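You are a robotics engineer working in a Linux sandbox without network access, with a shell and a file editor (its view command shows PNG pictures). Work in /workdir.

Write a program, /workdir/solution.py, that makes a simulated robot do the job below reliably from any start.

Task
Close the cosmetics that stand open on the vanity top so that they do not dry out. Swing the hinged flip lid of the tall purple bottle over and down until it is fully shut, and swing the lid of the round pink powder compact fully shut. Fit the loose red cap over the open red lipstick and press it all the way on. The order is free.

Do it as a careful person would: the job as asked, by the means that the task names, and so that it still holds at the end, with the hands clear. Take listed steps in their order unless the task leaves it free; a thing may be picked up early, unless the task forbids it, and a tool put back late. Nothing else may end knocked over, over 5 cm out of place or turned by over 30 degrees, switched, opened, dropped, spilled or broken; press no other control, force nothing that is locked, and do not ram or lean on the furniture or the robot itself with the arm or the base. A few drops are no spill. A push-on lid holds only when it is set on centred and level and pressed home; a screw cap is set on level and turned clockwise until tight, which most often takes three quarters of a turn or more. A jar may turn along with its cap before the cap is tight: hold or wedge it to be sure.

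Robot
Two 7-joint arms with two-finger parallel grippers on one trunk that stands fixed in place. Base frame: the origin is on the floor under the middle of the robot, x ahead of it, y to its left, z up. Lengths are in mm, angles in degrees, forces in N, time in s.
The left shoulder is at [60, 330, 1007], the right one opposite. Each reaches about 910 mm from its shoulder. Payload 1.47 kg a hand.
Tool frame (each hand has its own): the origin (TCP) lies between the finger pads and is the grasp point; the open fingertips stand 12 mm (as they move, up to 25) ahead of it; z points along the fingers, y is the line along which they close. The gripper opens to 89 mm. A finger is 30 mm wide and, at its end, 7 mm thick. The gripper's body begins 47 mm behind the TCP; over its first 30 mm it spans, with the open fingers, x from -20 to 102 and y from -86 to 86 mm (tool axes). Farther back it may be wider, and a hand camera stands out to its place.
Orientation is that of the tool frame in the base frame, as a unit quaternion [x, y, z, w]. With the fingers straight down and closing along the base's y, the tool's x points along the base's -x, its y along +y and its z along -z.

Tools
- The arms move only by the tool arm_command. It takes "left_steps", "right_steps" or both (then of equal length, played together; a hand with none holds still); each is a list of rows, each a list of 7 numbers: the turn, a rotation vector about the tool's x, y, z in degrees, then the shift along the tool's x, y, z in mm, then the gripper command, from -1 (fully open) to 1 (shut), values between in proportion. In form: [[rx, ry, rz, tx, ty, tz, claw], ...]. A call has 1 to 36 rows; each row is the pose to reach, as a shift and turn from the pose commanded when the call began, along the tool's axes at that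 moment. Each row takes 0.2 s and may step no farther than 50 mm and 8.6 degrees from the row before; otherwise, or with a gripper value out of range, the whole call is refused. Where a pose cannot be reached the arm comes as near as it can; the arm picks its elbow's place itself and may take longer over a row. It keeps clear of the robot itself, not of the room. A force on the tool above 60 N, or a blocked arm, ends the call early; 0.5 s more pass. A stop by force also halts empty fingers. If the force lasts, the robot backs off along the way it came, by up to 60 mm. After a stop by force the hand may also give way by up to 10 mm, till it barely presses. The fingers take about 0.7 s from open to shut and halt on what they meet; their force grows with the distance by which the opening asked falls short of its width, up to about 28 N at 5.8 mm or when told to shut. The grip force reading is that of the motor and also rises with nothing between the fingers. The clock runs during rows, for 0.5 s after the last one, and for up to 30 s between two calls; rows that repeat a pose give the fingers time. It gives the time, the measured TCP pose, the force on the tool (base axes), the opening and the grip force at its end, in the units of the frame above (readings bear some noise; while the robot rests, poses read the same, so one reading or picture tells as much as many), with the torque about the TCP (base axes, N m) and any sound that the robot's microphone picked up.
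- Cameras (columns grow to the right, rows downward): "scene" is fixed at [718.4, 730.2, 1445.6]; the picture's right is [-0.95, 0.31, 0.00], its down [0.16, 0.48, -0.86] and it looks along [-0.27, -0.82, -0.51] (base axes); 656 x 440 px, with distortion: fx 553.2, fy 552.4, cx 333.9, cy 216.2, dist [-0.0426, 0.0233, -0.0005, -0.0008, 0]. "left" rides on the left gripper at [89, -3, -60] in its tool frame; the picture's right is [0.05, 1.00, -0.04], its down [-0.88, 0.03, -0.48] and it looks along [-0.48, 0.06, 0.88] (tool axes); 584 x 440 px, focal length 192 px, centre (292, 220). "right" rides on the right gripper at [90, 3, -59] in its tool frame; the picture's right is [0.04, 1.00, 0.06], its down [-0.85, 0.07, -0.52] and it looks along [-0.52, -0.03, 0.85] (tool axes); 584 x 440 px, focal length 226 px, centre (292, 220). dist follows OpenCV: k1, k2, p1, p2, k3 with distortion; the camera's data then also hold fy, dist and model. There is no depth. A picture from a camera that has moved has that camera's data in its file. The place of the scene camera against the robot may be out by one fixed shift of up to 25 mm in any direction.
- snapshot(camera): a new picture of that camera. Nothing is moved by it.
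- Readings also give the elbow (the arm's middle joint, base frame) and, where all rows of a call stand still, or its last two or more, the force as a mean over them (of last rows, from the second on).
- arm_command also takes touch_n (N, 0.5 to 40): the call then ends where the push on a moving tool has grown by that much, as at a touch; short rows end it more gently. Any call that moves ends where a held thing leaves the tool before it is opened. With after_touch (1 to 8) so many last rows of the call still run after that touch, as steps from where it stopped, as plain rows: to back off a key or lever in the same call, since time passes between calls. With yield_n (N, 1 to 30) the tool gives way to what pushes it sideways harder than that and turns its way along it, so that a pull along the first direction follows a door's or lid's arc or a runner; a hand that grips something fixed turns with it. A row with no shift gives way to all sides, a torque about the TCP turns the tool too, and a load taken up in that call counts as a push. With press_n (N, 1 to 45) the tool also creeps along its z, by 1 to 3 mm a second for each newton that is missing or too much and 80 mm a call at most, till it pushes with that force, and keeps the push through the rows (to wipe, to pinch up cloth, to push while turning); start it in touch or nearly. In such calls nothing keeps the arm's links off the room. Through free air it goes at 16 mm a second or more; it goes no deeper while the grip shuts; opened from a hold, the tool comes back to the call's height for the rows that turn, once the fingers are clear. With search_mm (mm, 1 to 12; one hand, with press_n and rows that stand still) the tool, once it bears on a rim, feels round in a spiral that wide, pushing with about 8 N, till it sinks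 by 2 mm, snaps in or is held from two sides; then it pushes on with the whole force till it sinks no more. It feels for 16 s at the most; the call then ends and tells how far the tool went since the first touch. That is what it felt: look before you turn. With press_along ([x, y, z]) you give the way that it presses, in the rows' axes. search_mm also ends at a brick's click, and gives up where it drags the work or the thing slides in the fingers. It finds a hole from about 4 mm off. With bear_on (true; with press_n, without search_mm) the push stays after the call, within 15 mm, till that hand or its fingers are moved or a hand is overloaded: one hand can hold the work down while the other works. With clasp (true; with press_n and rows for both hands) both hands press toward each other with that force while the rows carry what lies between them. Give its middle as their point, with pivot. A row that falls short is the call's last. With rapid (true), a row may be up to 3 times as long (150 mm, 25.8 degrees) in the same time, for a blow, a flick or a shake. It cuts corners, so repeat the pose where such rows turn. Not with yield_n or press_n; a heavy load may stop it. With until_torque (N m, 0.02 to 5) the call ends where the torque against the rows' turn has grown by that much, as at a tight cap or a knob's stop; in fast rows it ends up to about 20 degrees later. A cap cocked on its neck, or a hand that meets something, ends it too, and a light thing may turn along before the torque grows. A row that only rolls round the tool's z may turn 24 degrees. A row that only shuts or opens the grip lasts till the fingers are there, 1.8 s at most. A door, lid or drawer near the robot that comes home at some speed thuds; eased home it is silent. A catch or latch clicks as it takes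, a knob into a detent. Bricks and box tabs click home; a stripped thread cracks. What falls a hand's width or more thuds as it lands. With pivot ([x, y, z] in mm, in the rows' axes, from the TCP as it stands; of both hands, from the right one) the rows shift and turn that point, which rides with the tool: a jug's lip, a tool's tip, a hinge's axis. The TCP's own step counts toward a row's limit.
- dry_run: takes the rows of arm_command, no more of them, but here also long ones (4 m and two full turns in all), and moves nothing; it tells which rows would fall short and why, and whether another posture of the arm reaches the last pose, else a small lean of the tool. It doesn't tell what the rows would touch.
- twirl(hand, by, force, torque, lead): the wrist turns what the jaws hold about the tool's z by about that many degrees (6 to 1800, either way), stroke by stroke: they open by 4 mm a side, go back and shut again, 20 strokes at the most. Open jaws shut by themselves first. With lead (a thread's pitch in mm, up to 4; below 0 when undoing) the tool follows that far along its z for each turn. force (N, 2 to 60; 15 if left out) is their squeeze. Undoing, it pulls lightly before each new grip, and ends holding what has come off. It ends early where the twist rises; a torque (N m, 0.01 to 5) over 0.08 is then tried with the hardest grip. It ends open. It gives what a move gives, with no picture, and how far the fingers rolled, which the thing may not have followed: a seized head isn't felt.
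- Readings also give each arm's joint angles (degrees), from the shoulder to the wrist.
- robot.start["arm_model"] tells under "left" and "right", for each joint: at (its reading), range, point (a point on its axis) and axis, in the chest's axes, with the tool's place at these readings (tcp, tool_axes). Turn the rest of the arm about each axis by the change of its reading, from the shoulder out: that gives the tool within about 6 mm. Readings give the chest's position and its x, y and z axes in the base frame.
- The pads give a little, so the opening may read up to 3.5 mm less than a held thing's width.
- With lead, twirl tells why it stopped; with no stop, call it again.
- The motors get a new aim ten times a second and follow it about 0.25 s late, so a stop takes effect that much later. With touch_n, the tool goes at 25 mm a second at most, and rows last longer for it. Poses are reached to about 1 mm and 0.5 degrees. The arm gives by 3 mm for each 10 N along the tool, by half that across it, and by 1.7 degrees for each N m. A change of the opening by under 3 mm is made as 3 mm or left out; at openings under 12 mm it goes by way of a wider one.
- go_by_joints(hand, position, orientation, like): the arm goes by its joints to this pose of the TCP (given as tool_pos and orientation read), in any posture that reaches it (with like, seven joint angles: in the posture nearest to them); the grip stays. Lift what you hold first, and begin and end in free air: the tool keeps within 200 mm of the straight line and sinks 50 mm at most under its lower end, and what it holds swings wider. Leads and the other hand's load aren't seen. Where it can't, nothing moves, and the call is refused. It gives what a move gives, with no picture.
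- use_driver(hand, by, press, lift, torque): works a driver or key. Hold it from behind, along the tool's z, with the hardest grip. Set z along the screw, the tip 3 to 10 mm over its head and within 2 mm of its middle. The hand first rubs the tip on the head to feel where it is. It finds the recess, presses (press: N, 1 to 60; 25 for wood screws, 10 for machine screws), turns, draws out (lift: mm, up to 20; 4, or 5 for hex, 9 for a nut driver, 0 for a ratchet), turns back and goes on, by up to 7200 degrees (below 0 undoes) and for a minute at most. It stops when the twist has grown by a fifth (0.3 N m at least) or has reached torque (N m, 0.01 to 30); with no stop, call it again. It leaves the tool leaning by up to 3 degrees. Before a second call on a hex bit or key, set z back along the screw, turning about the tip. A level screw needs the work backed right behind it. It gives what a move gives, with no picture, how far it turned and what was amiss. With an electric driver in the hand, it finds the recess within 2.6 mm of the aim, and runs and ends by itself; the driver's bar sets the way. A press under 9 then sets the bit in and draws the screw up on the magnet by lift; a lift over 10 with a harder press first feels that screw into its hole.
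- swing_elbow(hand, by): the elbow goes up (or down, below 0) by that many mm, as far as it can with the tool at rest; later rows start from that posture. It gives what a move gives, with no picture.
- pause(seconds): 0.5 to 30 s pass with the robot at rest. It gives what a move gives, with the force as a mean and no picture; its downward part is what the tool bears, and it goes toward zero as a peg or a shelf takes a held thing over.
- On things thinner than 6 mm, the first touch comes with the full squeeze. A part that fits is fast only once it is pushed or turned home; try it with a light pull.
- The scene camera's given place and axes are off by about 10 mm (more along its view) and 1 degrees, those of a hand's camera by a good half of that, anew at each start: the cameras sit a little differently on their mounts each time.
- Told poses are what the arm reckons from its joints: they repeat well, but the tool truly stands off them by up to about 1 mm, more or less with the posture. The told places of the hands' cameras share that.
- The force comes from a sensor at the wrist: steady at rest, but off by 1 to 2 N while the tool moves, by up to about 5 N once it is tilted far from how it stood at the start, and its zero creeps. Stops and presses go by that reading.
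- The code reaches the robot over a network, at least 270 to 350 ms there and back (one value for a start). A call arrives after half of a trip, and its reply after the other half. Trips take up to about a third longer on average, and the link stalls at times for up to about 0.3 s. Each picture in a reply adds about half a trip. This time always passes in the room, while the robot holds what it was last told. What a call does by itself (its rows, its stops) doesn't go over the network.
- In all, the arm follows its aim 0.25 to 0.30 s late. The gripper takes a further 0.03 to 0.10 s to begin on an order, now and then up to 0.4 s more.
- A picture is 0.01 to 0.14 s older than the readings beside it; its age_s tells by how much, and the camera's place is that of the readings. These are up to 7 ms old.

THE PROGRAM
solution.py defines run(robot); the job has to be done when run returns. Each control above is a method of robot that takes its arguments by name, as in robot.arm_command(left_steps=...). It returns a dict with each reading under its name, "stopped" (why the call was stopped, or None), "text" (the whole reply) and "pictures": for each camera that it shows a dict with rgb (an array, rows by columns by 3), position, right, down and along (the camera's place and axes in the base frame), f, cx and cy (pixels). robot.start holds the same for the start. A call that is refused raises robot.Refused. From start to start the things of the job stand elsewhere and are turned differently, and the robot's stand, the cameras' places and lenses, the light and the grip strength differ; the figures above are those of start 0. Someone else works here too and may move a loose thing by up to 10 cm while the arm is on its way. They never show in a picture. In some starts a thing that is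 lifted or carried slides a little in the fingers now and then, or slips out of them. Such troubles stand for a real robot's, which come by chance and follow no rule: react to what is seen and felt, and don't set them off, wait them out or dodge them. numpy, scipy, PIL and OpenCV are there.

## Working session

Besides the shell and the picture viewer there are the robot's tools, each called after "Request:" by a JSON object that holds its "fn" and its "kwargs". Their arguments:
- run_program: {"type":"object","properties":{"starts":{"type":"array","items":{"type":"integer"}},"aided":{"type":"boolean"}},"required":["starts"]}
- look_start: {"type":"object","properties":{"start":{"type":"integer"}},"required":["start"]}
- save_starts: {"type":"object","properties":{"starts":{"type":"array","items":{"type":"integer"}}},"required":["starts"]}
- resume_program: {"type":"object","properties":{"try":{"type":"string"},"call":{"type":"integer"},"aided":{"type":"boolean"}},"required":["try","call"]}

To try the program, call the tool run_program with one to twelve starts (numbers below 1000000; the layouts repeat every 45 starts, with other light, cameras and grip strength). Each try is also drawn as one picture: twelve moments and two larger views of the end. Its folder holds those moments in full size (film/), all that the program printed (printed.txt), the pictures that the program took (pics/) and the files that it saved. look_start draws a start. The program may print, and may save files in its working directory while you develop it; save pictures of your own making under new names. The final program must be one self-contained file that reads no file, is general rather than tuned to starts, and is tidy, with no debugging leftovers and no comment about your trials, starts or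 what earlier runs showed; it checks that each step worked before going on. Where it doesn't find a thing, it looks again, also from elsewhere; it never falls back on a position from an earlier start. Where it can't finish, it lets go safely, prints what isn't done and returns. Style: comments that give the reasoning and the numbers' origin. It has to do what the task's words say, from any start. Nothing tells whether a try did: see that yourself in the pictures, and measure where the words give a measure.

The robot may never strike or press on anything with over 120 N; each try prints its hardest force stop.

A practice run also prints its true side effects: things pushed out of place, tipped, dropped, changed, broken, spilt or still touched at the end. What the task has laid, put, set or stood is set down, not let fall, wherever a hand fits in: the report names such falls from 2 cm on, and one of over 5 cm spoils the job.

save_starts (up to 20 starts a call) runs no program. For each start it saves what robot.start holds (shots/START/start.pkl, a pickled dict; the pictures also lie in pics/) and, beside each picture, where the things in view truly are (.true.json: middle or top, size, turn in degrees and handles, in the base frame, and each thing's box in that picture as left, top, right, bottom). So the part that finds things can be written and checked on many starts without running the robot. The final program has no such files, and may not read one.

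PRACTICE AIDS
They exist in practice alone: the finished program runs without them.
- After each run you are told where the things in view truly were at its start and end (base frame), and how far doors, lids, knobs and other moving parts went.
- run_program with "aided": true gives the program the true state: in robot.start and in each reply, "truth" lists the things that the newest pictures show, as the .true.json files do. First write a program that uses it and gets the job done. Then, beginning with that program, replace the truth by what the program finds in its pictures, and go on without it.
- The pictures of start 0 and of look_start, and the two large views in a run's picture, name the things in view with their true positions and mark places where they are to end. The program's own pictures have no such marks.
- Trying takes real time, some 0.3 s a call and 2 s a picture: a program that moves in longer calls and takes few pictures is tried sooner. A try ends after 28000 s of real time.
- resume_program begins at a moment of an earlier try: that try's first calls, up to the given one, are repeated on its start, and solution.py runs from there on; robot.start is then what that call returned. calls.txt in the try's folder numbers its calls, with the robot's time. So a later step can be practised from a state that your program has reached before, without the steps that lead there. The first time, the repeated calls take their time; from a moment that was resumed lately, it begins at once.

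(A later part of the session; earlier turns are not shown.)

```bash
cd /workdir && cat src/b_vision.py
```

```text
# ---------------------------------------------------------------- pictures

def sample(image, pixels):
    """The image's values at fractional pixels of any shape; zero outside the picture."""
    flat = pixels.reshape(-1, 2).astype(np.float32)
    block = np.resize(flat, (len(flat) // 256 + 1, 256, 2))  # remap limits a map's sides
    values = cv2.remap(image, block, None, cv2.INTER_LINEAR)
    return values.reshape(-1, *image.shape[2:])[:len(flat)].reshape(pixels.shape[:-1] + image.shape[2:])


def colour_maps(rgb):
    """How well each pixel suits each thing's colour, from -1 (not) to 1 (surely).

    Log ratios of the channels don't depend on brightness. They are taken against the
    picture's bright parts, the sink and the marble, which removes the colour cast. White and
    tan both have a magenta value near 0; the compact has 0.25 to 0.6, the bottle about 1.
    """
    r, g, b = np.moveaxis(np.log(cv2.GaussianBlur(rgb, (0, 0), 0.7) + 8), -1, 0)
    unclipped = rgb.max(-1) < 248
    bright = unclipped & (g >= np.percentile(g[unclipped], 70))
    red, blue = r - g, b - g
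    magenta = red + 0.85 * blue
    magenta -= np.median(magenta[bright])
    red -= np.percentile(red[bright], 20)
    blue -= np.percentile(blue[bright], 80)
    margins = {
        "purple": [(blue - 0.2) / 0.1, (red - 0.05) / 0.1, (blue - red + 0.05) / 0.1],
        "pink": [(magenta - 0.1) / 0.06, (0.9 - red) / 0.15, (red - blue) / 0.06, (r - np.log(70)) / 0.2],
        "red": [(magenta - 0.25) / 0.12, (red - 0.3) / 0.1, (0.45 * red - blue) / 0.1],
        "deep red": [(magenta - 0.5) / 0.2, (red - 0.7) / 0.2, (0.45 * red - blue) / 0.1],
    }
    return {name: np.clip(np.min(m, 0), -1, 1).astype(np.float32) for name, m in margins.items()}


class View:
    """One picture of the hand camera, with the place it was taken from."""

    def __init__(self, picture, pose, opening, mount):
        self.rgb = picture["rgb"].astype(np.float32)
        self.f = picture["f"]
        self.centre = np.array([picture["cx"], picture["cy"]]) - 0.5  # in array indices
        told = np.column_stack([picture["right"], picture["down"], picture["along"]])
        self.told = np.array(picture["position"], float), Rotation.from_matrix(told).as_matrix()
        self.pose = pose
        self.set_mount(mount)
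        self.free = self.beside_hand(opening)
        self.colours = colour_maps(self.rgb)
        # The blue channel best tells white sink from tan marble, and marble from floor.
        self.light = self.rgb[..., 2] / float(np.percentile(self.rgb[..., 2], 95) + 1)

    def set_mount(self, mount):
        """Correct the told place by a turn and a shift in the camera's own axes."""
        self.origin = self.told[0] + self.told[1] @ mount[3:]
        self.axes = self.told[1] @ rotation(mount[:3])

    def project(self, points):
        local = (points - self.origin) @ self.axes
        return local[..., :2] / np.maximum(local[..., 2:], 5.0) * self.f + self.centre

    def hull(self, points):
        """The outline of a convex solid: its pixels and the indices of the points on it."""
        pixels = self.project(points)
        order = cv2.convexHull(pixels.astype(np.float32), returnPoints=False)[:, 0]
        return pixels[order], order

    def paint(self, image, points, value, corner=0):
        outline = np.round((self.hull(points)[0] - corner) * 16).astype(np.int32)
        cv2.fillConvexPoly(image, outline, value, shift=4)

    def hide(self, points):
        """Leave a solid, with a margin, out of what the picture is taken to show."""
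        mask = np.zeros(self.free.shape, np.uint8)
        self.paint(mask, points, 1)
        self.free = self.free * (1 - cv2.dilate(mask, np.ones((15, 15), np.uint8)))

    def beside_hand(self, opening):
        """1 where the picture shows the room, 0 on the hand."""
        position, axes = self.pose
        hand = np.zeros(self.rgb.shape[:2], np.uint8)
        for box in hand_boxes(opening)[:11]:
            self.paint(hand, corners(*box) @ axes.T + position, 1)
        # Black beside the boxes is finger too. A cap in the hand's shadow is as dark, but red.
        red, green, blue = np.moveaxis(cv2.blur(self.rgb, (3, 3)), -1, 0)
        hand |= cv2.dilate(hand, np.ones((25, 25), np.uint8)) & (np.maximum(red, blue) < 62) & (red < 1.6 * green + 8)
        return 1 - cv2.dilate(hand, np.ones((5, 5), np.uint8)).astype(np.float32)


class Camera:
    """Takes the pictures and learns from them how the camera truly sits on its mount.

    Two rays to the same feature of the room must meet. The mount's error is the turn and
    shift that makes them do so over all pairs of pictures.
    """

    def __init__(self, arm):
        self.arm = arm
        self.mount = np.zeros(6)
        self.views, self.features, self.pairs = [], [], []
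        self.sift = cv2.SIFT_create(1200, contrastThreshold=0.015)

    def look(self):
        self.arm.settle()
        picture = self.arm.robot.snapshot(camera="left")["pictures"]["left"]
        return self.add(View(picture, self.arm.pose, self.arm.opening, self.mount))

    def add(self, view):
        # Twenty pictures pin the mount down as well as the arm's own precision allows.
        if len(self.views) < 20 and self.match(view) and self.pairs:
            spread = np.array([0.6, 0.6, 0.6, 6, 6, 6])  # the stated error of a hand camera
            self.mount = least_squares(lambda m: np.r_[self.misses(m, self.pairs) / 0.3, m / spread / 2],
                                       self.mount, loss="cauchy", x_scale=spread, max_nfev=20).x
            for each in self.views:
                each.set_mount(self.mount)
        return view

    def match(self, view):
        """Pair this picture's features with those of the last few; False if it has too few."""
        grey = cv2.cvtColor(view.rgb.astype(np.uint8), cv2.COLOR_RGB2GRAY)
        points, looks = self.sift.detectAndCompute(grey, view.free.astype(np.uint8))
        if len(points) < 20:
            return False
        pixels = np.array([p.pt for p in points]) - 0.25  # SIFT's upscaling shifts them so
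        rays = np.c_[(pixels - view.centre) / view.f, np.ones(len(pixels))]
        looks = np.sqrt(looks / looks.sum(1, keepdims=True))
        for old, (old_rays, old_looks) in zip(self.views[-5:], self.features[-5:]):
            unlike = np.sqrt(np.maximum(2 - 2 * looks @ old_looks.T, 0))
            best, second = np.partition(unlike, 1, axis=1)[:, :2].T
            a, b = rays[best < 0.8 * second], old_rays[unlike.argmin(1)[best < 0.8 * second]]
            if np.linalg.norm(view.origin - old.origin) > 20 and len(a):
                # What stays put in the picture belongs to the hand.
                good = (abs(self.misses(self.mount, [(view, a, old, b)])) < 6) & (abs(a - b).max(1) > 0.02)
                self.pairs.append((view, a[good], old, b[good]))
        self.views.append(view)
        self.features.append((rays, looks))
        return True

    @staticmethod
    def misses(mount, pairs):
        """By how many pixels paired rays miss each other (the Sampson distance)."""
        out = []
        for one, a, two, b in pairs:
            one.set_mount(mount)
            two.set_mount(mount)
            essential = one.axes.T @ np.cross(two.origin - one.origin, two.axes.T).T
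            line_a, line_b = b @ essential.T, a @ essential
            slope = np.linalg.norm(np.c_[line_a[:, :2], line_b[:, :2]], axis=1)
            out.append(one.f * (a * line_a).sum(1) / slope)
        return np.concatenate(out)


# ---------------------------------------------------------------- the vanity

class Vanity:
    """The vanity top, found by its front and right edges and by the rim of its sink.

    Its own axes start at the front right corner: x to the back, y to the left, z up. The
    furniture's sizes were measured in pictures.
    """
    DEPTH, WIDTH = 549, 934
    SINK, SINK_RADII = np.array([263, 493]), np.array([205, 262])

    def __init__(self, x, y, z, yaw):
        self.origin, self.yaw, self.axes = np.array([x, y, z]), yaw, rotation(UP * yaw)

    def to_base(self, points):
        return np.asarray(points) @ self.axes.T + self.origin

    def from_base(self, points):
        return (points - self.origin) @ self.axes

    @classmethod
    def edge_pairs(cls, gap):
        """Points that far to the lighter and to the darker side of the top's edges."""
        a = np.arange(0, 360, 5)
        circle = np.c_[cos(a), sin(a)]
        front, right = np.arange(10, 800, 12), np.arange(10, 400, 8)
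        points = np.vstack([cls.SINK + cls.SINK_RADII * circle, np.c_[0 * front, front], np.c_[right, 0 * right]])
        lighter = np.vstack([-unit(circle / cls.SINK_RADII), [[1, 0]] * len(front), [[0, 1]] * len(right)])
        return np.pad([points + gap * lighter, points - gap * lighter], ((0, 0), (0, 0), (0, 1)))

    @classmethod
    def find(cls, views):
        """Slide the outline over plan views at all counter heights, then refine; None if absent."""
        cell, half = 10, 85
        x, y = np.meshgrid(np.arange(-400, 1400, cell), np.arange(-800, 1700, cell), indexing="ij")
        best = (-np.inf, None)
        for z in range(760, 901, 20):
            plan = np.dstack([x, y, np.full(x.shape, z)])
            pixels = [v.project(plan) for v in views]
            seen = np.array([sample(v.free, p) for v, p in zip(views, pixels)])
            light = np.array([np.maximum(sample(v.light, p), 0.25) for v, p in zip(views, pixels)])
            light = ((seen * light).sum(0) + 0.005) / (seen.sum(0) + 0.01)
            for yaw in range(-90, 91, 3):
                cells = np.round(cls.edge_pairs(12) @ rotation(UP * yaw).T / cell).astype(int) + half
                kernel = np.zeros((2 * half + 1,) * 2, np.float32)
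                np.add.at(kernel, (cells[..., 0], cells[..., 1]), [[1], [-1]])
                score = cv2.filter2D(light, -1, kernel, borderType=cv2.BORDER_REPLICATE)
                if score.max() > best[0]:
                    best = score.max(), [x.flat[score.argmax()], y.flat[score.argmax()], z, yaw]
        vanity = cls(*best[1]).refined(views)
        return vanity if vanity.contrast(views, 6) > 0.3 else None

    def contrast(self, views, gap):
        """Near 1 if the pictures are lighter on the right side of every edge, near 0 by chance."""
        points, total, count = self.to_base(self.edge_pairs(gap)), 0, 50
        for view in views:
            pixels = view.project(points)
            seen, (lighter, darker) = sample(view.free, pixels).min(0), sample(view.light, pixels)
            total, count = total + seen @ np.tanh((lighter - darker) / 0.2), count + seen.sum()
        return total / count

    def refined(self, views, height=None):
        """The best fit close by, at the given height if that is known."""
        def placed(p):
            return Vanity(p[0], p[1], p[2] if height is None else height, p[3])

        place = np.r_[self.origin, self.yaw]
        for gap in (12, 6, 3):
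            simplex = place + gap * np.vstack([np.zeros(4), np.diag([1, 1, 1, 0.15])])
            place = minimize(lambda p: -placed(p).contrast(views, gap), place, method="Nelder-Mead",
                             options={"initial_simplex": simplex, "xatol": 0.2, "maxfev": 200}).x
        return placed(place)

    def solids(self):
        """The top and what stands round the work, as (middle, axes, half sizes, corner radius)."""
        boxes = [
            ((0, self.DEPTH), (0, self.WIDTH), (-800, 0)),  # the vanity
            ((88, 126), (-59, -21), (-800, 352)),  # towel rack, front post
            ((448, 486), (-59, -21), (-800, 352)),  # towel rack, back post
            ((126, 448), (-62, -17), (-800, 292)),  # towel
            ((275, self.DEPTH), (125, 265), (0, 172)),  # room for the short pump bottle
            ((378, self.DEPTH), (40, 190), (0, 217)),  # room for the lotion
            ((392, self.DEPTH), (190, 350), (0, 230)),  # room for the soap
            ((290, self.DEPTH), (410, 580), (0, 150)),  # tap
            ((330, self.DEPTH), (600, self.WIDTH), (0, 450)),  # vase, tumbler and bottles
            ((self.DEPTH - 20, 800), (-300, 1200), (0, 1200)),  # mirror and wall
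        ]
        return [(self.to_base(np.mean(b, 1)), self.axes, np.ptp(b, axis=1) / 2, 0) for b in boxes] + [
            (self.to_base([*self.SINK, 0]), self.axes, np.r_[self.SINK_RADII, 12], 205)]  # sink's rim


# ---------------------------------------------------------------- the things

def inside(outline, pixels, margin=0.0):
    """Which pixels lie in a convex outline that is grown by the margin."""
    side = np.roll(outline, -1, 0) - outline
    outward = unit(side[:, ::-1] * [1, -1] + 1e-9)
    return (pixels @ outward.T - (outline * outward).sum(1)).max(1) < margin


class Thing:
    """A model made of convex parts, each in the thing's colour or not, and its fitted state.

    The state is the foot's x, y and z, a heading, an angle (of the lid, or of leaning) and a
    size in percent over the sizes below, which were measured in close pictures.
    """
    name = colour = search_colour = None
    rules_out = ()  # things that can't be there as well as this one
    SPREAD = np.array([10, 10, 2, 15, 15, 0.5])  # how far a fit may plausibly change the state

    def __init__(self, foot, heading=0.0, angle=0.0, size=0.0):
        self.state = np.array([*foot, heading, angle, size], float)

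    foot = property(lambda self: self.state[:3].copy())
    heading = property(lambda self: self.state[3])
    angle = property(lambda self: self.state[4])
    scale = property(lambda self: 1 + self.state[5] / 100)

    def shape(self, angle):
        """The parts in the thing's own axes, as (points, has the thing's colour)."""
        raise NotImplementedError

    def parts(self, state=None):
        state = self.state if state is None else state
        axes = rotation(UP * state[3]) * (1 + state[5] / 100)
        return [(points @ axes.T + state[:3], coloured) for points, coloured in self.shape(state[4])]

    def solid(self, middle, half_sizes, lean=0.0):
        """A box with fully rounded upright corners, which serves for cylinders too."""
        half_sizes = np.array(half_sizes) * self.scale
        return middle, rotation(UP * self.heading) @ rotation([0, lean, 0]), half_sizes, min(half_sizes[:2])

    @staticmethod
    def far_to_near(parts, view):
        return np.argsort([-np.linalg.norm(points.mean(0) - view.origin) for points, _ in parts])

    def evidence(self, view, others=()):
        """The colour map's values wherever this picture should show the thing's colour."""
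        parts = self.parts()
        pixels = view.project(np.vstack([points for points, _ in parts]))
        low = np.maximum(pixels.min(0), 0).astype(int)
        high = np.minimum(pixels.max(0) + 2, view.free.shape[::-1]).astype(int)
        if (high <= low).any():
            return np.zeros(0)
        mask = np.zeros((high - low)[::-1], np.uint8)
        for k in self.far_to_near(parts, view):
            view.paint(mask, parts[k][0], int(parts[k][1]), low)
        for other in others:
            for points, _ in other.parts():
                view.paint(mask, points, 0, low)
        window = np.s_[low[1]:high[1], low[0]:high[0]]
        return view.colours[self.colour][window][mask * view.free[window] > 0]

    def is_missing(self, view, others):
        """Whether its place is in plain sight, yet holds next to none of its colour."""
        points = np.vstack([points for points, _ in self.parts()])
        if sample(view.free, view.project(points)).mean() < 0.7:
            return False
        seen = self.evidence(view, others)
        return len(seen) > 80 and (seen > 0).mean() < 0.15

    def score(self, views):
        """The area in square mm by which right colour outweighs wrong, over all pictures."""
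        return sum(self.evidence(v).sum() * (np.linalg.norm(v.origin - self.foot) / v.f) ** 2 for v in views)

    def borders(self, view, others):
        """Spots where the picture should show the colour end: each lies between two of the
        model's points, by a share, and has a normal that points away from the colour."""
        parts = self.parts()
        first = np.cumsum([0] + [len(points) for points, _ in parts])
        hulls = [view.hull(points) for points, _ in parts]
        foreign = [view.hull(points)[0] for other in others for points, _ in other.parts()]
        order, out = list(self.far_to_near(parts, view)), []
        for rank, k in enumerate(order):
            outline, index = hulls[k]
            side = np.roll(outline, -1, 0) - outline
            run = np.r_[0, np.cumsum(np.linalg.norm(side, axis=1))]
            spots = np.interp(np.arange(0, run[-1], max(1.5, run[-1] / 80)), run, np.arange(len(run)))
            edge = np.minimum(spots.astype(int), len(side) - 1)
            share = spots - edge
            pixels, normals = outline[edge] + side[edge] * share[:, None], unit(side[edge, ::-1] * [1, -1] + 1e-9)
            behind = np.zeros(len(pixels), bool)
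            for j in order[:rank]:
                behind[inside(hulls[j][0], pixels + 1.5 * normals)] = parts[j][1]
            keep = (behind != parts[k][1]) & (sample(view.free, pixels + normals) > 0.99)
            for cover in [hulls[j][0] for j in order[rank + 1:]] + foreign:
                keep &= ~inside(cover, pixels, 1.5)
            ends = first[k] + np.c_[index[edge], np.roll(index, -1)[edge]]
            out.append((ends[keep], share[keep], normals[keep] * (1 if parts[k][1] else -1)))
        return [np.concatenate(column) for column in zip(*out)]

    def measure(self, view, pixels, normals, reach):
        """How far along each normal the colour truly ends, and where it clearly does."""
        along = np.arange(-reach - 2, reach + 2.1, 0.5)
        line = pixels[:, None] + normals[:, None] * along[:, None]
        suits = sample(view.colours[self.colour], line)
        drop = sum(suits[:, 4 - k:len(along) - 4 - k] - suits[:, 4 + k:len(along) - 4 + k] for k in (1, 2, 3, 4)) / 4
        rough = along[4:-4][(drop - 0.3 * abs(along[4:-4]) / reach).argmax(1)]
        # Colour is blurrier than brightness, so the steepest change close by gives the exact spot.
        change = np.linalg.norm(np.gradient(sample(view.rgb, line), axis=1), axis=2)
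        weight = change ** 3 * np.exp(-((along - rough[:, None]) / 2) ** 4) + 1e-9
        return weight @ along / weight.sum(1), drop.max(1) > 0.6

    def fit(self, views, others=(), spread=None, reaches=(6, 4, 2, 2)):
        """Move the model's outlines onto the pictures'; gives the share that then agrees."""
        spread = self.SPREAD if spread is None else np.maximum(spread, 1e-4)
        start, change = self.state.copy(), np.zeros(7)

        def pixels_of(points, view, ends, share):
            pair = view.project(points[ends])
            return pair[:, 0] + (pair[:, 1] - pair[:, 0]) * share[:, None]

        def errors(change):
            # The seventh unknown, in half pixels, takes up what blur adds all round an outline.
            points = np.vstack([p for p, _ in self.parts(start + change[:6] * spread)])
            return np.concatenate([((pixels_of(points, view, ends, share) - seen) * normals).sum(1)
                                   for view, ends, share, normals, seen in marks]) + change[6] / 2

        def misfit(change):
            # Far misses are damped. Neighbouring spots err alike, so ten count as one.
            slack = reach / 5
            return np.r_[np.arctan(errors(change) / slack / 2) * 2 / np.sqrt(10), change]

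        for reach in reaches:
            marks, expected = [], 0
            points = np.vstack([p for p, _ in self.parts()])
            for view in views:
                ends, share, normals = self.borders(view, others)
                if len(ends):
                    pixels = pixels_of(points, view, ends, share)
                    offset, clear = self.measure(view, pixels, normals, reach)
                    seen = pixels + normals * offset[:, None]
                    marks.append((view, ends[clear], share[clear], normals[clear], seen[clear]))
                    expected += len(ends)
            if expected < 10:
                return 0.0
            change = least_squares(misfit, change, max_nfev=15).x
            self.state = start + change[:6] * spread
        self.debug = marks, errors(change), change[6] / 2
        return (abs(errors(change)) < 1.2).sum() / expected

    @classmethod
    def guesses(cls, foot):
        """The states worth trying at a spot where the colour was seen."""
        return [cls(foot)]

    @classmethod
    def spots(cls, views, vanity, count):
        """The spots of the top above which the pictures show most of this colour."""
        x, y = np.meshgrid(np.arange(0, vanity.DEPTH - 30, 4), np.arange(0, vanity.WIDTH, 4))
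        feet = vanity.to_base(np.dstack([x, y, 0 * x]))
        votes = cls.votes(lambda height: sum(
            sample(np.maximum(v.colours[cls.search_colour], 0) * v.free, v.project(feet + UP * height)) for v in views))
        out = []
        while len(out) < count and votes.max() > 0.2 * len(views):
            out.append(feet.reshape(-1, 3)[votes.argmax()])
            votes[np.linalg.norm(feet - out[-1], axis=2) < 22] = 0
        return out


class Lidded(Thing):
    """A thing with a round lid. Its heading points from its middle to the hinge."""
    HINGE = RADIUS = LENGTH = THICKNESS = HALF_BODY = PUSH_AT = ANGLES = BODY = LID = None

    def shape(self, angle):
        swing = rotation([0, angle, 0])
        return self.BODY + [((points - self.HINGE) @ swing.T + self.HINGE, c) for points, c in self.LID]

    def lid_frame(self, angle):
        """The hinge's place, the way from it along the lid, and the lid's outer normal."""
        back = level(self.heading)
        hinge = self.foot + (back * self.HINGE[0] + UP * self.HINGE[2]) * self.scale
        return hinge, UP * sin(angle) - back * cos(angle), back * sin(angle) + UP * cos(angle)

    def solids(self):
        """The body and the lid."""
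        hinge, along, normal = self.lid_frame(self.angle)
        middle = hinge + (along * self.LENGTH + normal * self.THICKNESS) / 2 * self.scale
        return [self.solid(self.foot + UP * self.HALF_BODY[2] * self.scale, self.HALF_BODY),
                self.solid(middle, (self.LENGTH / 2, self.RADIUS, self.THICKNESS / 2), self.angle)]

    @classmethod
    def guesses(cls, foot):
        return [cls(foot, heading, angle) for heading in range(0, 360, 12) for angle in cls.ANGLES]


class Bottle(Lidded):
    name, colour, search_colour = "bottle", "purple", "purple"
    HINGE, HALF_BODY = np.array([16.5, 0, 178]), (23, 37, 89)
    RADIUS, LENGTH, THICKNESS = 16.2, 37, 6.8  # the lid; its length takes in the thumb tab
    PUSH_AT = 30.5  # from the hinge: the root of the tab, which is still above the bottle's foot
    ANGLES = (0, 40, 80, 115, 135)
    BODY = [(np.vstack([rings((36, 2), (36, 137), (26.5, 155)) * [0.625, 1, 1], rings((13, 160))]), True),
            (rings((RADIUS, 161), (RADIUS, 178)), True)]
    LID = [(rings((RADIUS, 178.6), (RADIUS, 184.8)), True), (corners((-21, -14), (-5, 5), (181, 184.8)), True)]

    @staticmethod
    def votes(seen_at):
        return cv2.GaussianBlur(seen_at(10) + seen_at(140) + 2 * seen_at(170), (0, 0), 2) / 4


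class Compact(Lidded):
    name, colour, search_colour = "compact", "pink", "pink"
    HINGE, HALF_BODY = np.array([36.2, 0, 10.3]), (36, 36, 5)
    RADIUS, LENGTH, THICKNESS = 36, 72, 7.5
    PUSH_AT = 63  # from the hinge: as far out as the fingertips surely stay on the lid
    ANGLES = (0, 25, 50, 75, 95, 112)
    SPREAD = np.array([10, 10, 2, 15, 15, 3.0])
    BODY = [(rings((34, 0), (36, 3), (36, 8.5), (34, 10)), True), (rings((29.3, 10.2)), False)]  # pan, powder
    LID = [(rings((34, 10.4), (36, 12), (36, 14.5), (34, 17.6)), True), (rings((30, 10.2)), False)]  # shell, mirror

    @staticmethod
    def votes(seen_at):
        radius = 4 * np.hypot(*np.mgrid[-12:13, -12:13])
        rim, around = abs(radius - 33) < 3.5, abs(radius - 45) < 3.5
        return cv2.filter2D(seen_at(10), -1, rim / rim.sum() - 0.5 * around / around.sum())


class Lipstick(Thing):
    name, colour, search_colour = "lipstick", "red", "deep red"
    rules_out = ("capped lipstick",)
    RADIUS, SEAT, RIM, HEIGHT = 10.1, 29, 45.5, 66  # the cap's seat, the gold sleeve's rim, the tip
    PARTS = [(rings((RADIUS, 0), (RADIUS, SEAT)), True), (rings((6, SEAT), (6, RIM)), False),
             (rings((5.5, RIM), (4.5, 58), (2.8, 63), (1.5, HEIGHT)), True)]

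    def shape(self, angle):
        return self.PARTS

    def solids(self):
        return [self.solid(self.foot + UP * top / 2 * self.scale, (radius, radius, top / 2))
                for radius, top in ((self.RADIUS, self.SEAT), (7, self.HEIGHT))]

    @staticmethod
    def votes(seen_at):
        return cv2.GaussianBlur(seen_at(8) + seen_at(16), (0, 0), 1.2) / 2


class Cap(Thing):
    """The lipstick's cap. Its foot is the middle of its mouth; it leans toward its heading."""
    name, colour, search_colour = "cap", "red", "deep red"
    rules_out = ("capped lipstick",)
    RADIUS, HEIGHT = 10.3, 43
    TUBE = rings((RADIUS, 0), (RADIUS, HEIGHT))

    def shape(self, angle):
        return [(self.TUBE @ rotation([0, angle, 0]).T, True)]

    @property
    def axis(self):
        return level(self.heading) * sin(self.angle) + UP * cos(self.angle)

    def solids(self):
        half = self.HEIGHT / 2
        return [self.solid(self.foot + self.axis * half, (self.RADIUS, self.RADIUS, half), self.angle)]


class Capped(Thing):
    """The lipstick with its cap on. In place of an angle it has the gap left under the cap."""
    name, colour, search_colour = "capped lipstick", "red", "deep red"
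    rules_out = ("lipstick", "cap")
    gap = Thing.angle

    def shape(self, gap):
        return [Lipstick.PARTS[0], (Cap.TUBE + UP * (Lipstick.SEAT + max(gap, -2)), True)]

    @property
    def top(self):
        return self.foot + UP * (Lipstick.SEAT + self.gap + Cap.HEIGHT)

    def solids(self):
        return [self.solid((self.foot + self.top) / 2, (Cap.RADIUS, Cap.RADIUS, (self.top - self.foot)[2] / 2))]

    @classmethod
    def guesses(cls, foot):
        return [cls(foot, angle=gap) for gap in (0, Lipstick.RIM - Lipstick.SEAT)]
```

```bash
cd /workdir && cat dev/harness.py build.sh tr.sh ed.py fv.py sim.py simall.sh; ls runs; ls runs/013*
```

```text
# ======== development harness
import pickle, time, traceback, builtins, sys
np.set_printoptions(precision=1, suppress=True, linewidth=200)
LOG = []; TRUTH0 = {}; TRUTH = {}; OUT = []; VIEWS = []
def say(*a): OUT.append(' '.join(str(x) for x in a))
def print(*a): say('PRINT', *a)
def tstate(T):
    o = {}
    for n, m in [('lipstick', 'lipstick'), ('capped lipstick', 'lipstick'), ('cap', 'lipstick cap')]:
        if m in T: t = T[m]; o[n] = np.array([*t['centre'][:2], t['foot_top_z'][0], 0, t['tilt'], 0])
    for n, b, l in [('bottle', 'body mist bottle', 'body mist flip lid'), ('compact', 'powder compact', 'compact lid')]:
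        if b in T and l in T: t = T[b]; o[n] = np.array([*t['centre'][:2], t['foot_top_z'][0], t['yaw'] + 90, T[l]['now'], (t['size'][0] / 72 - 1) * 100])
    return o
class Spy:
    def __init__(s, robot): s._r = robot; s.start = robot.start; s.Refused = robot.Refused; s.n = 0; s.last = {}
    def __getattr__(s, name):
        def call(**kw):
            s.n += 1
            try: r = getattr(s._r, name)(**kw)
            except s.Refused as e:
                say(s.n, name, 'REFUSED', e); LOG.append((name, kw, str(e))); raise
            LOG.append((name, kw, r)); ch = ''
            for t in r.get('truth') or []:
                TRUTH[t['name']] = t; TRUTH0.setdefault(t['name'], t)
                if t['name'] in ('hand towel', 'toothbrush'): continue
                d = [int(v) for v in t['centre']] + [t.get('tilt'), t.get('yaw')] if 'now' not in t else round(t['now'])
                if s.last.get(t['name'], d) != d: ch += f" |{t['name'][-11:]} {d}"
                s.last[t['name']] = d
            extra = [l.replace('the force on the tool changed by as much as was asked', 'TOUCH').split('; the commanded')[0].replace(' (left hand)', '') for l in r['text'].split('\n') if not l.startswith(('left_', 'right_', 't:', 'chest', 'truth', 'left joints', 'right joints', 'taken', 'stops so'))]
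            if name == 'dry_run':
                if 'fall short' in r['text']: say(s.n, 'dry', r['text'][27:150])
            elif name != 'snapshot' and (name != 'pause' or extra or ch):
                z = Rotation.from_quat(r['left_orientation']).as_matrix()[:, 2]
                o = ' '.join(k for k in kw if k in ('touch_n', 'press_n', 'search_mm')) + ('press' if sys._getframe(2).f_code.co_name == 'press' else '')
                say(s.n, 'mv', r['t'], r['left_tool_pos'], 'h%d t%d' % (heading_of(z), np.degrees(np.arccos(-z[2] * .99999))), 'F', r['left_wrist_force'], 'w', r['left_gripper_width'], 'q', [int(v) for v in r['left_joint angles']], o or '', r['left_torque'] if o else '', extra or '', ch)
            return r
        return call
_fit = Thing.fit
def fit(self, views, *a, **k):
    before = self.state.copy(); q = _fit(self, views, *a, **k); ts = tstate(TRUTH); who = sys._getframe(1).f_code.co_name
    e = self.state - ts[self.name] if self.name in ts else None
    if e is not None: e[3] = wrap(e[3])
    if who != 'recognise' or q > 0.45:
        say('  fit', who, self.name, [v.index for v in views], 'q%.2f' % q, self.state, 'd', self.state[:3] - before[:3], *(['err', e] if e is not None else []))
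    FITS.append((who, self.name, [v.index for v in views], before, self.state.copy(), q))
    return q
FITS = []
Thing.fit = fit
_look = Camera.look
def look(self):
    v = _look(self); v.index = len(VIEWS)
    VIEWS.append(dict(pic=LOG[-1][2]['pictures']['left'], p=v.pose[0], R=v.pose[1], w=self.arm.opening, mount=self.mount.copy(), truth=dict(TRUTH), tag=sys._getframe(1).f_code.co_name, call=len(LOG)))
    return v
Camera.look = look
_rated = Worker.rated
def rated(self, plans, *a, **k):
    r = _rated(self, plans, *a, **k); who = sys._getframe(1).f_code.co_name
    if who == 'start_best': who = sys._getframe(3).f_code.co_name
    if who != 'look_from' or len(r) < 3: say(' plans', who, np.array([p.cost for p in r[:3]]), len(r), 'mount', self.camera.mount)
    self._r = r
    return r
Worker.rated = rated
_best = Worker.start_best
def start_best(self, plans, *a, **k):
    who = sys._getframe(1).f_code.co_name; t0 = time.process_time()
    r = _best(self, plans, *a, **k); rank = [p is r for p in self._r].index(True)
    z = r.poses[0][1][:, 2]
    if who != 'look_from' or rank or r.cost > 3.5: say(' chose', who, rank, round(r.cost, 1), r.note if np.isscalar(r.note) else '', 'h%d t%d' % (heading_of(z), np.degrees(np.arccos(-z[2] * .99999))), self.arm.joints.round().astype(int), 'cpu %.1f' % (time.process_time() - t0))
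    return r
Worker.start_best = start_best
_run = run
def run(robot):
    t0 = time.process_time()
    try: _run(Spy(robot))
    except Exception: say('PRINT CRASH', traceback.format_exc()[-700:])
    say('cpu', time.process_time() - t0)
    open('trace.txt', 'w').write('\n'.join(OUT) + '\n')
    pickle.dump(VIEWS, open('log.pkl', 'wb')); pickle.dump(TRUTH0, open('truth0.pkl', 'wb')); pickle.dump(FITS, open('fits.pkl', 'wb'))
    builtins.print('\n'.join(l[6:] for l in OUT if l.startswith('PRINT')))
cd /workdir; cat src/*.py > solution.py; for f in "$@"; do cat dev/$f.py >> solution.py; done; python3 -c "import solution"
#!/bin/sh
# brief trace: drop plain moves unless they carry remarks
grep -v -E "^[0-9]+ mv .*\] +$" runs/$1/trace.txt | grep -v -E "^[0-9]+ dry" | sed -E 's/ q \[[^]]*\]//; s/  +/ /g' | cut -c1-${2:-230}
def sub(f,a,b):
    s=open(f).read(); assert s.count(a)==1,(f,s.count(a),a[:60]); open(f,'w').write(s.replace(a,b))
def between(f,a,b,new):
    s=open(f).read(); assert s.count(a)==1,(f,s.count(a),a[:60]); i=s.index(a); j=s.index(b,i+1) if b else len(s); open(f,'w').write(s[:i]+new+s[j:])
"""fv.py RUN size cols who:name[:k] ...   overlays of logged fits (raw crops with RAW=1)"""
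from lib import *
import pickle,sys,os
from mont import mont
CL=dict(bottle=Bottle,compact=Compact,lipstick=Lipstick,cap=Cap);CL['capped lipstick']=Capped
def load(run):
    L=pickle.load(open(f'runs/{run}/log.pkl','rb'));F=pickle.load(open(f'runs/{run}/fits.pkl','rb'));return L,F
def view(L,k,mount=None):
    l=L[k];v=View(l['pic'],(l['p'],l['R']),l['w'],L[-1]['mount'] if mount is None else mount);v.index=k;return v
if __name__=='__main__':
    L,F=load(sys.argv[1]);ims=[]
    for spec in sys.argv[4:]:
        w=spec.split(':');fs=[f for f in F if f[0]==w[0] and f[1]==w[1]]
        for f in ([fs[int(w[2])]] if len(w)>2 else fs):
            t=CL[f[1]]([0,0,0]);t.state=f[4]
            for k in f[2]:
                v=view(L,k,L[f[2][-1]]['mount'])
                if os.environ.get('RAW'): t.borders=lambda *a:(np.zeros((0,2),int),np.zeros(0),None)
                im=overlay(v,[t],int(sys.argv[2]));cv2.putText(im,f"{k} q{f[5]:.2f}",(3,14),0,0.45,(0,255,255),1);ims.append(im)
    cv2.imwrite('v/log.png',mont(ims,int(sys.argv[3])))
"""offline planner check: fake robot on own kinematics, things from truth"""
import glob,pickle,sys,time,os,traceback
import solution as S
from solution import *
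from builtins import print
from t2 import alltruth,frame
from t4 import toW
def layout(s):
    T=alltruth(s) if os.path.exists(f'shots/{s}') else {}
    for f in sorted(glob.glob(f'runs/*_start{s}/truth0.pkl')): T={**pickle.load(open(f,'rb')),**T}
    for f in sorted(glob.glob(f'runs/00[67]_start{s}/log.pkl')):
        for l in pickle.load(open(f,'rb')):
            t=l.get('truth') or {};T={**(t if isinstance(t,dict) else {x['name']:x for x in t}),**T}
    return T
class Fake:
    class Refused(Exception): pass
    def __init__(f,s):
        f.start=pickle.load(open(f'shots/{s}/start.pkl','rb'));f.c=Chain(f.start);f.q=np.array(f.start['left_joint angles']);f.w=89;f.n=0
    def rep(f):
        p,_,R=f.c.place(f.q[None]);r=dict(f.start);r.update({'left_tool_pos':p[0,-1],'left_orientation':Rotation.from_matrix(R[0]).as_quat(),'left_joint angles':f.q,'left_gripper_width':f.w,'right_tool_pos':[330,-470,1290],'stopped':None,'text':'heard: click'});return r
    def arm_command(f,left_steps=None,**k):
        if left_steps:
            p,_,R=f.c.place(f.q[None]);p,R=p[0,-1],R[0];path=[(p+R@r[3:6],R@rotation(r[:3])) for r in left_steps]
            f.q=f.c.along(f.q,path+path[-1:]*2)[-1];w=(1-left_steps[-1][6])*44.5;who=sys._getframe(3).f_code.co_name
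            if sys._getframe(2).f_code.co_name=='set_opening': f.w=max(w,7 if who=='swing_by_pinch' else 0 if who=='start_best' else 20.5)
        return f.rep()
    def dry_run(f,**k): return {'text':''}
    def pause(f,**k): return f.rep()
    def go_by_joints(f,like,**k): f.q=np.array(like);f.n+=1;return f.rep()
def simulate(s,change=None,verbose=False):
    T=layout(s);ts=S.tstate(T);ts.pop('capped lipstick',0)
    if len(ts)<4: return print(s,'incomplete')
    fake=Fake(s);van=Vanity(*toW(T)([-287,40,0]),np.degrees(frame(T)[1]));things={}
    for c in (Bottle,Compact,Lipstick,Cap): t=c([0,0,0]);t.state=ts[c.name];things[c.name]=t
    if change: change(things,van)
    v0=View(fake.start['pictures']['left'],Arm(fake,'left').pose,89,np.zeros(6))
    def look(c): c.views=[v0];return v0
    Camera.look=look;Vanity.find=classmethod(lambda c,v:van);Thing.fit=lambda *a,**k:1.0;Worker.check_places=lambda *a:0;Worker.confirm=lambda *a:v0;View.hide=lambda *a:0
    def feel(a,p): a.follow([shifted(p,UP*8)]);return True
    Arm.feel_down=feel;Arm.press=lambda *a,**k:np.zeros(6)
    W=[];init=Worker.__init__
    def rec(*a): return dict(sys._getframe(1).f_locals['self'].things) or dict(things)
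    S.recognise=rec
    if hasattr(S,'Capper'): S.Capper.check_hold=lambda *a,**k:None
    S.OUT.clear();t0=time.time()
    try: S._run(fake)
    except Exception: S.say('PRINT CRASH',traceback.format_exc()[-600:] if verbose else traceback.format_exc().splitlines()[-1])
    o=[]
    for l in S.OUT:
        w=l.split()
        if verbose: print(l[:160])
        if w[0]=='chose' and w[1]!='look_from': o.append(f"{w[1][:4]} {w[3]} {[x for x in w if x[0]=='t'][-1]}")
        if w[0]=='PRINT' and w[1] not in('seat','home') and w[1][0]!='{': o.append('!'+l[6:])
    print(s,' | '.join(o),'unw',fake.n,'%.0fs'%(time.time()-t0),flush=True)
if __name__=='__main__':
    for s in [int(a) for a in sys.argv[1:]] or range(32): simulate(s,verbose=len(sys.argv)==2)
export OMP_NUM_THREADS=1 OPENBLAS_NUM_THREADS=1; cd /workdir; (python3 sim.py $(seq 0 2 31) > /tmp/a.txt 2>&1 & python3 sim.py $(seq 1 2 31) > /tmp/b.txt 2>&1; wait); cat /tmp/a.txt /tmp/b.txt | grep -v incomplete | sort -n | cut -c1-220 | head -40
003_start6
004_start6
005_start6
006_start0
006_start1
006_start12
006_start13
006_start2
006_start20
006_start26
006_start31
006_start4
006_start5
006_start8
006_start9
007_start26
007_start8
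008_start26
008_start8
009_start26
010_start26
011_start8
012_start26
012_start8
013_start11
013_start26
013_start3
013_start7
runs/013_start11:
calls.txt
film
film.png
fits.pkl
log.pkl
pics
printed.txt
solution.py
trace.txt
truth0.pkl

runs/013_start26:
calls.txt
film
film.png
fits.pkl
log.pkl
pics
printed.txt
solution.py
trace.txt
truth0.pkl

runs/013_start3:
calls.txt
film
film.png
fits.pkl
log.pkl
pics
printed.txt
solution.py
trace.txt
truth0.pkl

runs/013_start7:
calls.txt
film
film.png
fits.pkl
log.pkl
pics
printed.txt
solution.py
trace.txt
truth0.pkl
```

```bash
cd /workdir && ./tr.sh 013_start26 200 | tail -60
```

```text
59 mv 84.7 [613.9, 1.8, 874.6] h-43 t24 F [0.3, -0.3, 2.2] w 0.0 touch_n [0.09, 0.14, 0.0] ['stopped in row 10: TOUCH'] |compact lid 3 |der compact [634, 16, 831, 0, -55.0]
60 mv 86.1 [613.7, 2.8, 874.7] h-43 t24 F [0.3, 0.1, 2.2] w 0.0 touch_n [0.07, 0.13, -0.02] ['stopped in row 3: TOUCH'] |der compact [633, 17, 831, 0, -55.0]
61 mv 87.4 [614.6, 2.2, 874.3] h-43 t25 F [0.0, -0.2, 7.1] w 0.0 press [0.06, 0.13, -0.01] |der compact [634, 16, 831, 0, -55.0]
63 mv 89.9 [614.1, 2.5, 873.5] h-43 t24 F [2.1, -2.6, 23.1] w 0.0 press [0.15, 0.13, -0.01] |der compact [634, 16, 831, 0, -54.0]
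64 mv 91.3 [613.2, 2.9, 873.0] h-42 t24 F [3.3, -3.8, 29.1] w 0.0 press [0.11, 0.12, 0.02] |compact lid 2 |der compact [633, 17, 831, 1, -54.0]
65 mv 93.5 [613.0, 3.3, 872.9] h-43 t24 F [0.1, -1.7, 30.7] w 0.0 press [0.17, 0.26, -0.02] |der compact [633, 18, 831, 1, -54.0]
67 mv 98.2 [613.4, 2.9, 870.4] h-43 t24 F [0.1, -0.5, 27.4] w 0.0 press [0.15, 0.16, 0.0] ['heard: click'] |compact lid 0 |der compact [634, 17, 831, 0, -54.0]
68 mv 99.7 [613.5, 3.3, 871.0] h-43 t25 F [0.0, -0.3, 3.6] w 0.0 press [0.13, 0.11, 0.02] |der compact [633, 17, 831, 0, -54.0]
 fit inspect bottle [11, 12, 13] q0.83 [774. -8.3 825.2 103.5 129.8 -0.1] d [-0.9 -2.8 -0.1] err [-0. 0.7 -0.8 -0.5 -0.2 -0.1]
 plans push_shut [1.8 1.8 1.9] 23 mount [-0.1 -0.3 -0. 0.8 -4. 3.2]
 chose push_shut 0 1.8 h4 t55 [ 65 34 -51 92 -11 17 45] cpu 0.1
 fit confirm bottle [14] q0.83 [773.8 -7.8 825.2 103.5 129.8 -0.1] d [-0.1 0.6 -0. ] err [-0.2 1.2 -0.8 -0.5 -0.2 -0.1]
89 mv 133.6 [765.4, -20.4, 1043.5] h4 t54 F [-1.2, 0.4, 2.8] w 0.0 |st flip lid 12
90 mv 135.5 [765.8, -21.1, 1039.5] h4 t55 F [-0.8, 0.5, 4.1] w 0.0 touch_n [-0.02, 0.25, 0.0] ['stopped in row 5: TOUCH'] |st flip lid 6
94 mv 140.9 [765.9, -21.6, 1038.4] h4 t55 F [-2.8, 1.3, 25.1] w 0.0 press [-0.1, 0.02, -0.09] |st flip lid 5
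97 mv 146.8 [766.3, -22.3, 1035.6] h4 t55 F [-0.1, -1.8, 29.5] w 0.0 press [-0.1, -0.04, -0.05] ['heard: click'] |st flip lid 0
98 mv 148.4 [765.7, -21.2, 1036.2] h4 t55 F [-0.1, -0.8, 5.5] w 0.0 press [-0.06, 0.27, -0.03] |mist bottle [774, -8, 915, 0, 14.0]
99 mv 150.7 [765.7, -20.8, 1070.2] h4 t54 F [-0.8, 0.6, 2.8] w 0.0 |mist bottle [774, -9, 915, 0, 14.0]
 chose look_from 0 4.6 h-36 t25 [ 36 31 -10 78 11 48 -14] cpu 0.0
 fit inspect lipstick [15, 16] q0.91 [ 739.7 -167.5 825. 12.6 0. 0.1] d [-0.8 -2.6 -0.6] err [-0.3 1.5 -1. 12.6 0. 0.1]
 fit inspect cap [17, 18] q1.00 [581.5 -55.9 824.7 -3.8 0.1 0.1] d [-1.2 -2.9 -0.8] err [-0.5 0.1 -1.3 -3.8 0.1 0.1]
 plans pick_cap [] 0 mount [-0.1 -0.3 -0.1 0.9 -3.6 3.2]
PRINT setback: the hand does not fit in over the lipstick
 fit recognise bottle [19, 20, 21] q0.84 [773.8 -7.5 825.9 105.5 -2.4 -0.3] d [-0.5 -0.8 0.2] err [-0.2 1.5 -0.1 1.5 -2.4 -0.3]
 fit recognise compact [19, 20, 21] q0.96 [633.5 18.9 825.2 49.8 -0.1 -1.3] d [ 1.4 1.5 -0.4] err [ 0.5 1.9 -0.8 13.8 -0.1 -1.3]
 fit recognise compact [19, 20, 21] q1.00 [633.5 18.8 825. 290.1 1.4 -1.5] d [ 11. -19.9 -0.7] err [ 0.5 1.8 -1. -105.9 1.4 -1.5]
 fit recognise lipstick [19, 20, 21] q0.92 [ 739.5 -167.3 825. 4.2 0. 0. ] d [-0.9 -3.4 -0.7] err [-0.5 1.7 -1. 4.2 0. 0. ]
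 fit recognise cap [19, 20, 21] q0.68 [ 739.5 -166.9 824.5 -4.3 -0.4 -0. ] d [-0.9 -3. -1.1] err [ 157.5 -110.9 -1.5 -4.3 -0.4 -0. ]
 fit recognise lipstick [19, 20, 21] q0.55 [581.8 -54.8 826.1 -0.2 -0. 0. ] d [-2.1 -1.2 0.5] err [-158.2 114.2 0.1 -0.2 -0. 0. ]
 fit recognise cap [19, 20, 21] q1.00 [582. -54.7 825.5 0.2 -0.3 0. ] d [-1.8 -1.1 -0.1] err [ 0. 1.3 -0.5 0.2 -0.3 0. ]
 fit recognise capped lipstick [19, 20, 21] q0.57 [581.9 -54.6 824.7 -0.8 -2. -0. ] d [-1.9 -1. -1. ] err [-158.1 114.4 -1.3 -0.8 -2. -0. ]
 chose look_from 0 4.5 h-36 t35 [ 55 33 -34 85 37 35 -30] cpu 0.0
 fit inspect lipstick [22, 23] q0.92 [ 739.8 -167.3 824.8 -2.4 0. 0.1] d [ 0.3 0. -0.1] err [-0.2 1.7 -1.2 -2.4 0. 0.1]
 fit inspect cap [24, 25] q1.00 [581.8 -55.7 824.3 0.8 0. 0.2] d [-0.2 -1. -1.2] err [-0.2 0.3 -1.7 0.8 0. 0.2]
 plans pick_cap [7.5 8.5] 2 mount [-0.1 -0.3 -0.1 1. -3.6 3.2]
 plans pick_cap [11.8 12.1 12.4] 16 mount [-0.1 -0.3 -0.1 1. -3.6 3.2]
 chose pick_cap 0 11.8 70 h-26 t70 [ 92 56 -63 130 -4 -47 53] cpu 0.0
 fit confirm cap [26] q0.94 [581.5 -55.2 824.3 0.8 0. 0.2] d [-0.3 0.5 0. ] err [-0.5 0.8 -1.7 0.8 0. 0.2]
 fit pick_cap cap [24, 25, 26] q0.97 [581.8 -55.6 824.3 0.8 0. 0.2] d [-0. 0.2 0. ] err [-0.2 0.4 -1.7 0.8 0. 0.2]
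 fit confirm cap [27] q0.86 [581.9 -55.2 824.3 0.8 0. 0.2] d [0. 0.4 0. ] err [-0.1 0.8 -1.7 0.8 0. 0.2]
155 mv 220.9 [571.7, -50.4, 857.8] h-26 t69 F [-0.2, 0.4, 4.0] w 20.8 |ipstick cap [582, -56, 848, 0, -180.0]
158 mv 224.4 [571.5, -50.8, 903.1] h-26 t69 F [0.3, 0.7, 3.4] w 20.8 |ipstick cap [582, -57, 893, 0, -180.0]
 plans fit_cap [7.5] 1 mount [-0.1 -0.3 -0.1 1. -3.6 3.2]
160 mv 228.0 [570.7, -51.4, 1125.2] h-26 t69 F [-0.2, 0.5, 3.4] w 20.8 |ipstick cap [581, -57, 1115, 0, -180.0]
161 go_by_joints REFUSED it found no way there; nothing moved
PRINT CRASH n=pose[0].tolist(), like=like.tolist(),
 ~~~~~~~~~~~~~~~~~~~~~~~^^^^^^^^^^^^^^^^^^^^^^^^^^^^^^^^^^^^^^^^^^^^^^^^^^^^^^^^^^^^^^^
 orientation=Rotation.from_matrix(pose[1]).as_quat().tolist()))
 ^^^^^^^^^^^^^^^^^^^^^^^^^^^^^^^^^^^^^^^^^^^^^^^^^^^^^^^^^^^^^
 File "solution.py", line 1327, in call
 try: r = getattr(s._r, name)(**kw)
 ~~~~~~~~~~~~~~~~~~~^^^^^^
 ~~~~~~~~~~~~^^
Refused: it found no way there; nothing moved

cpu 11.233353097
```

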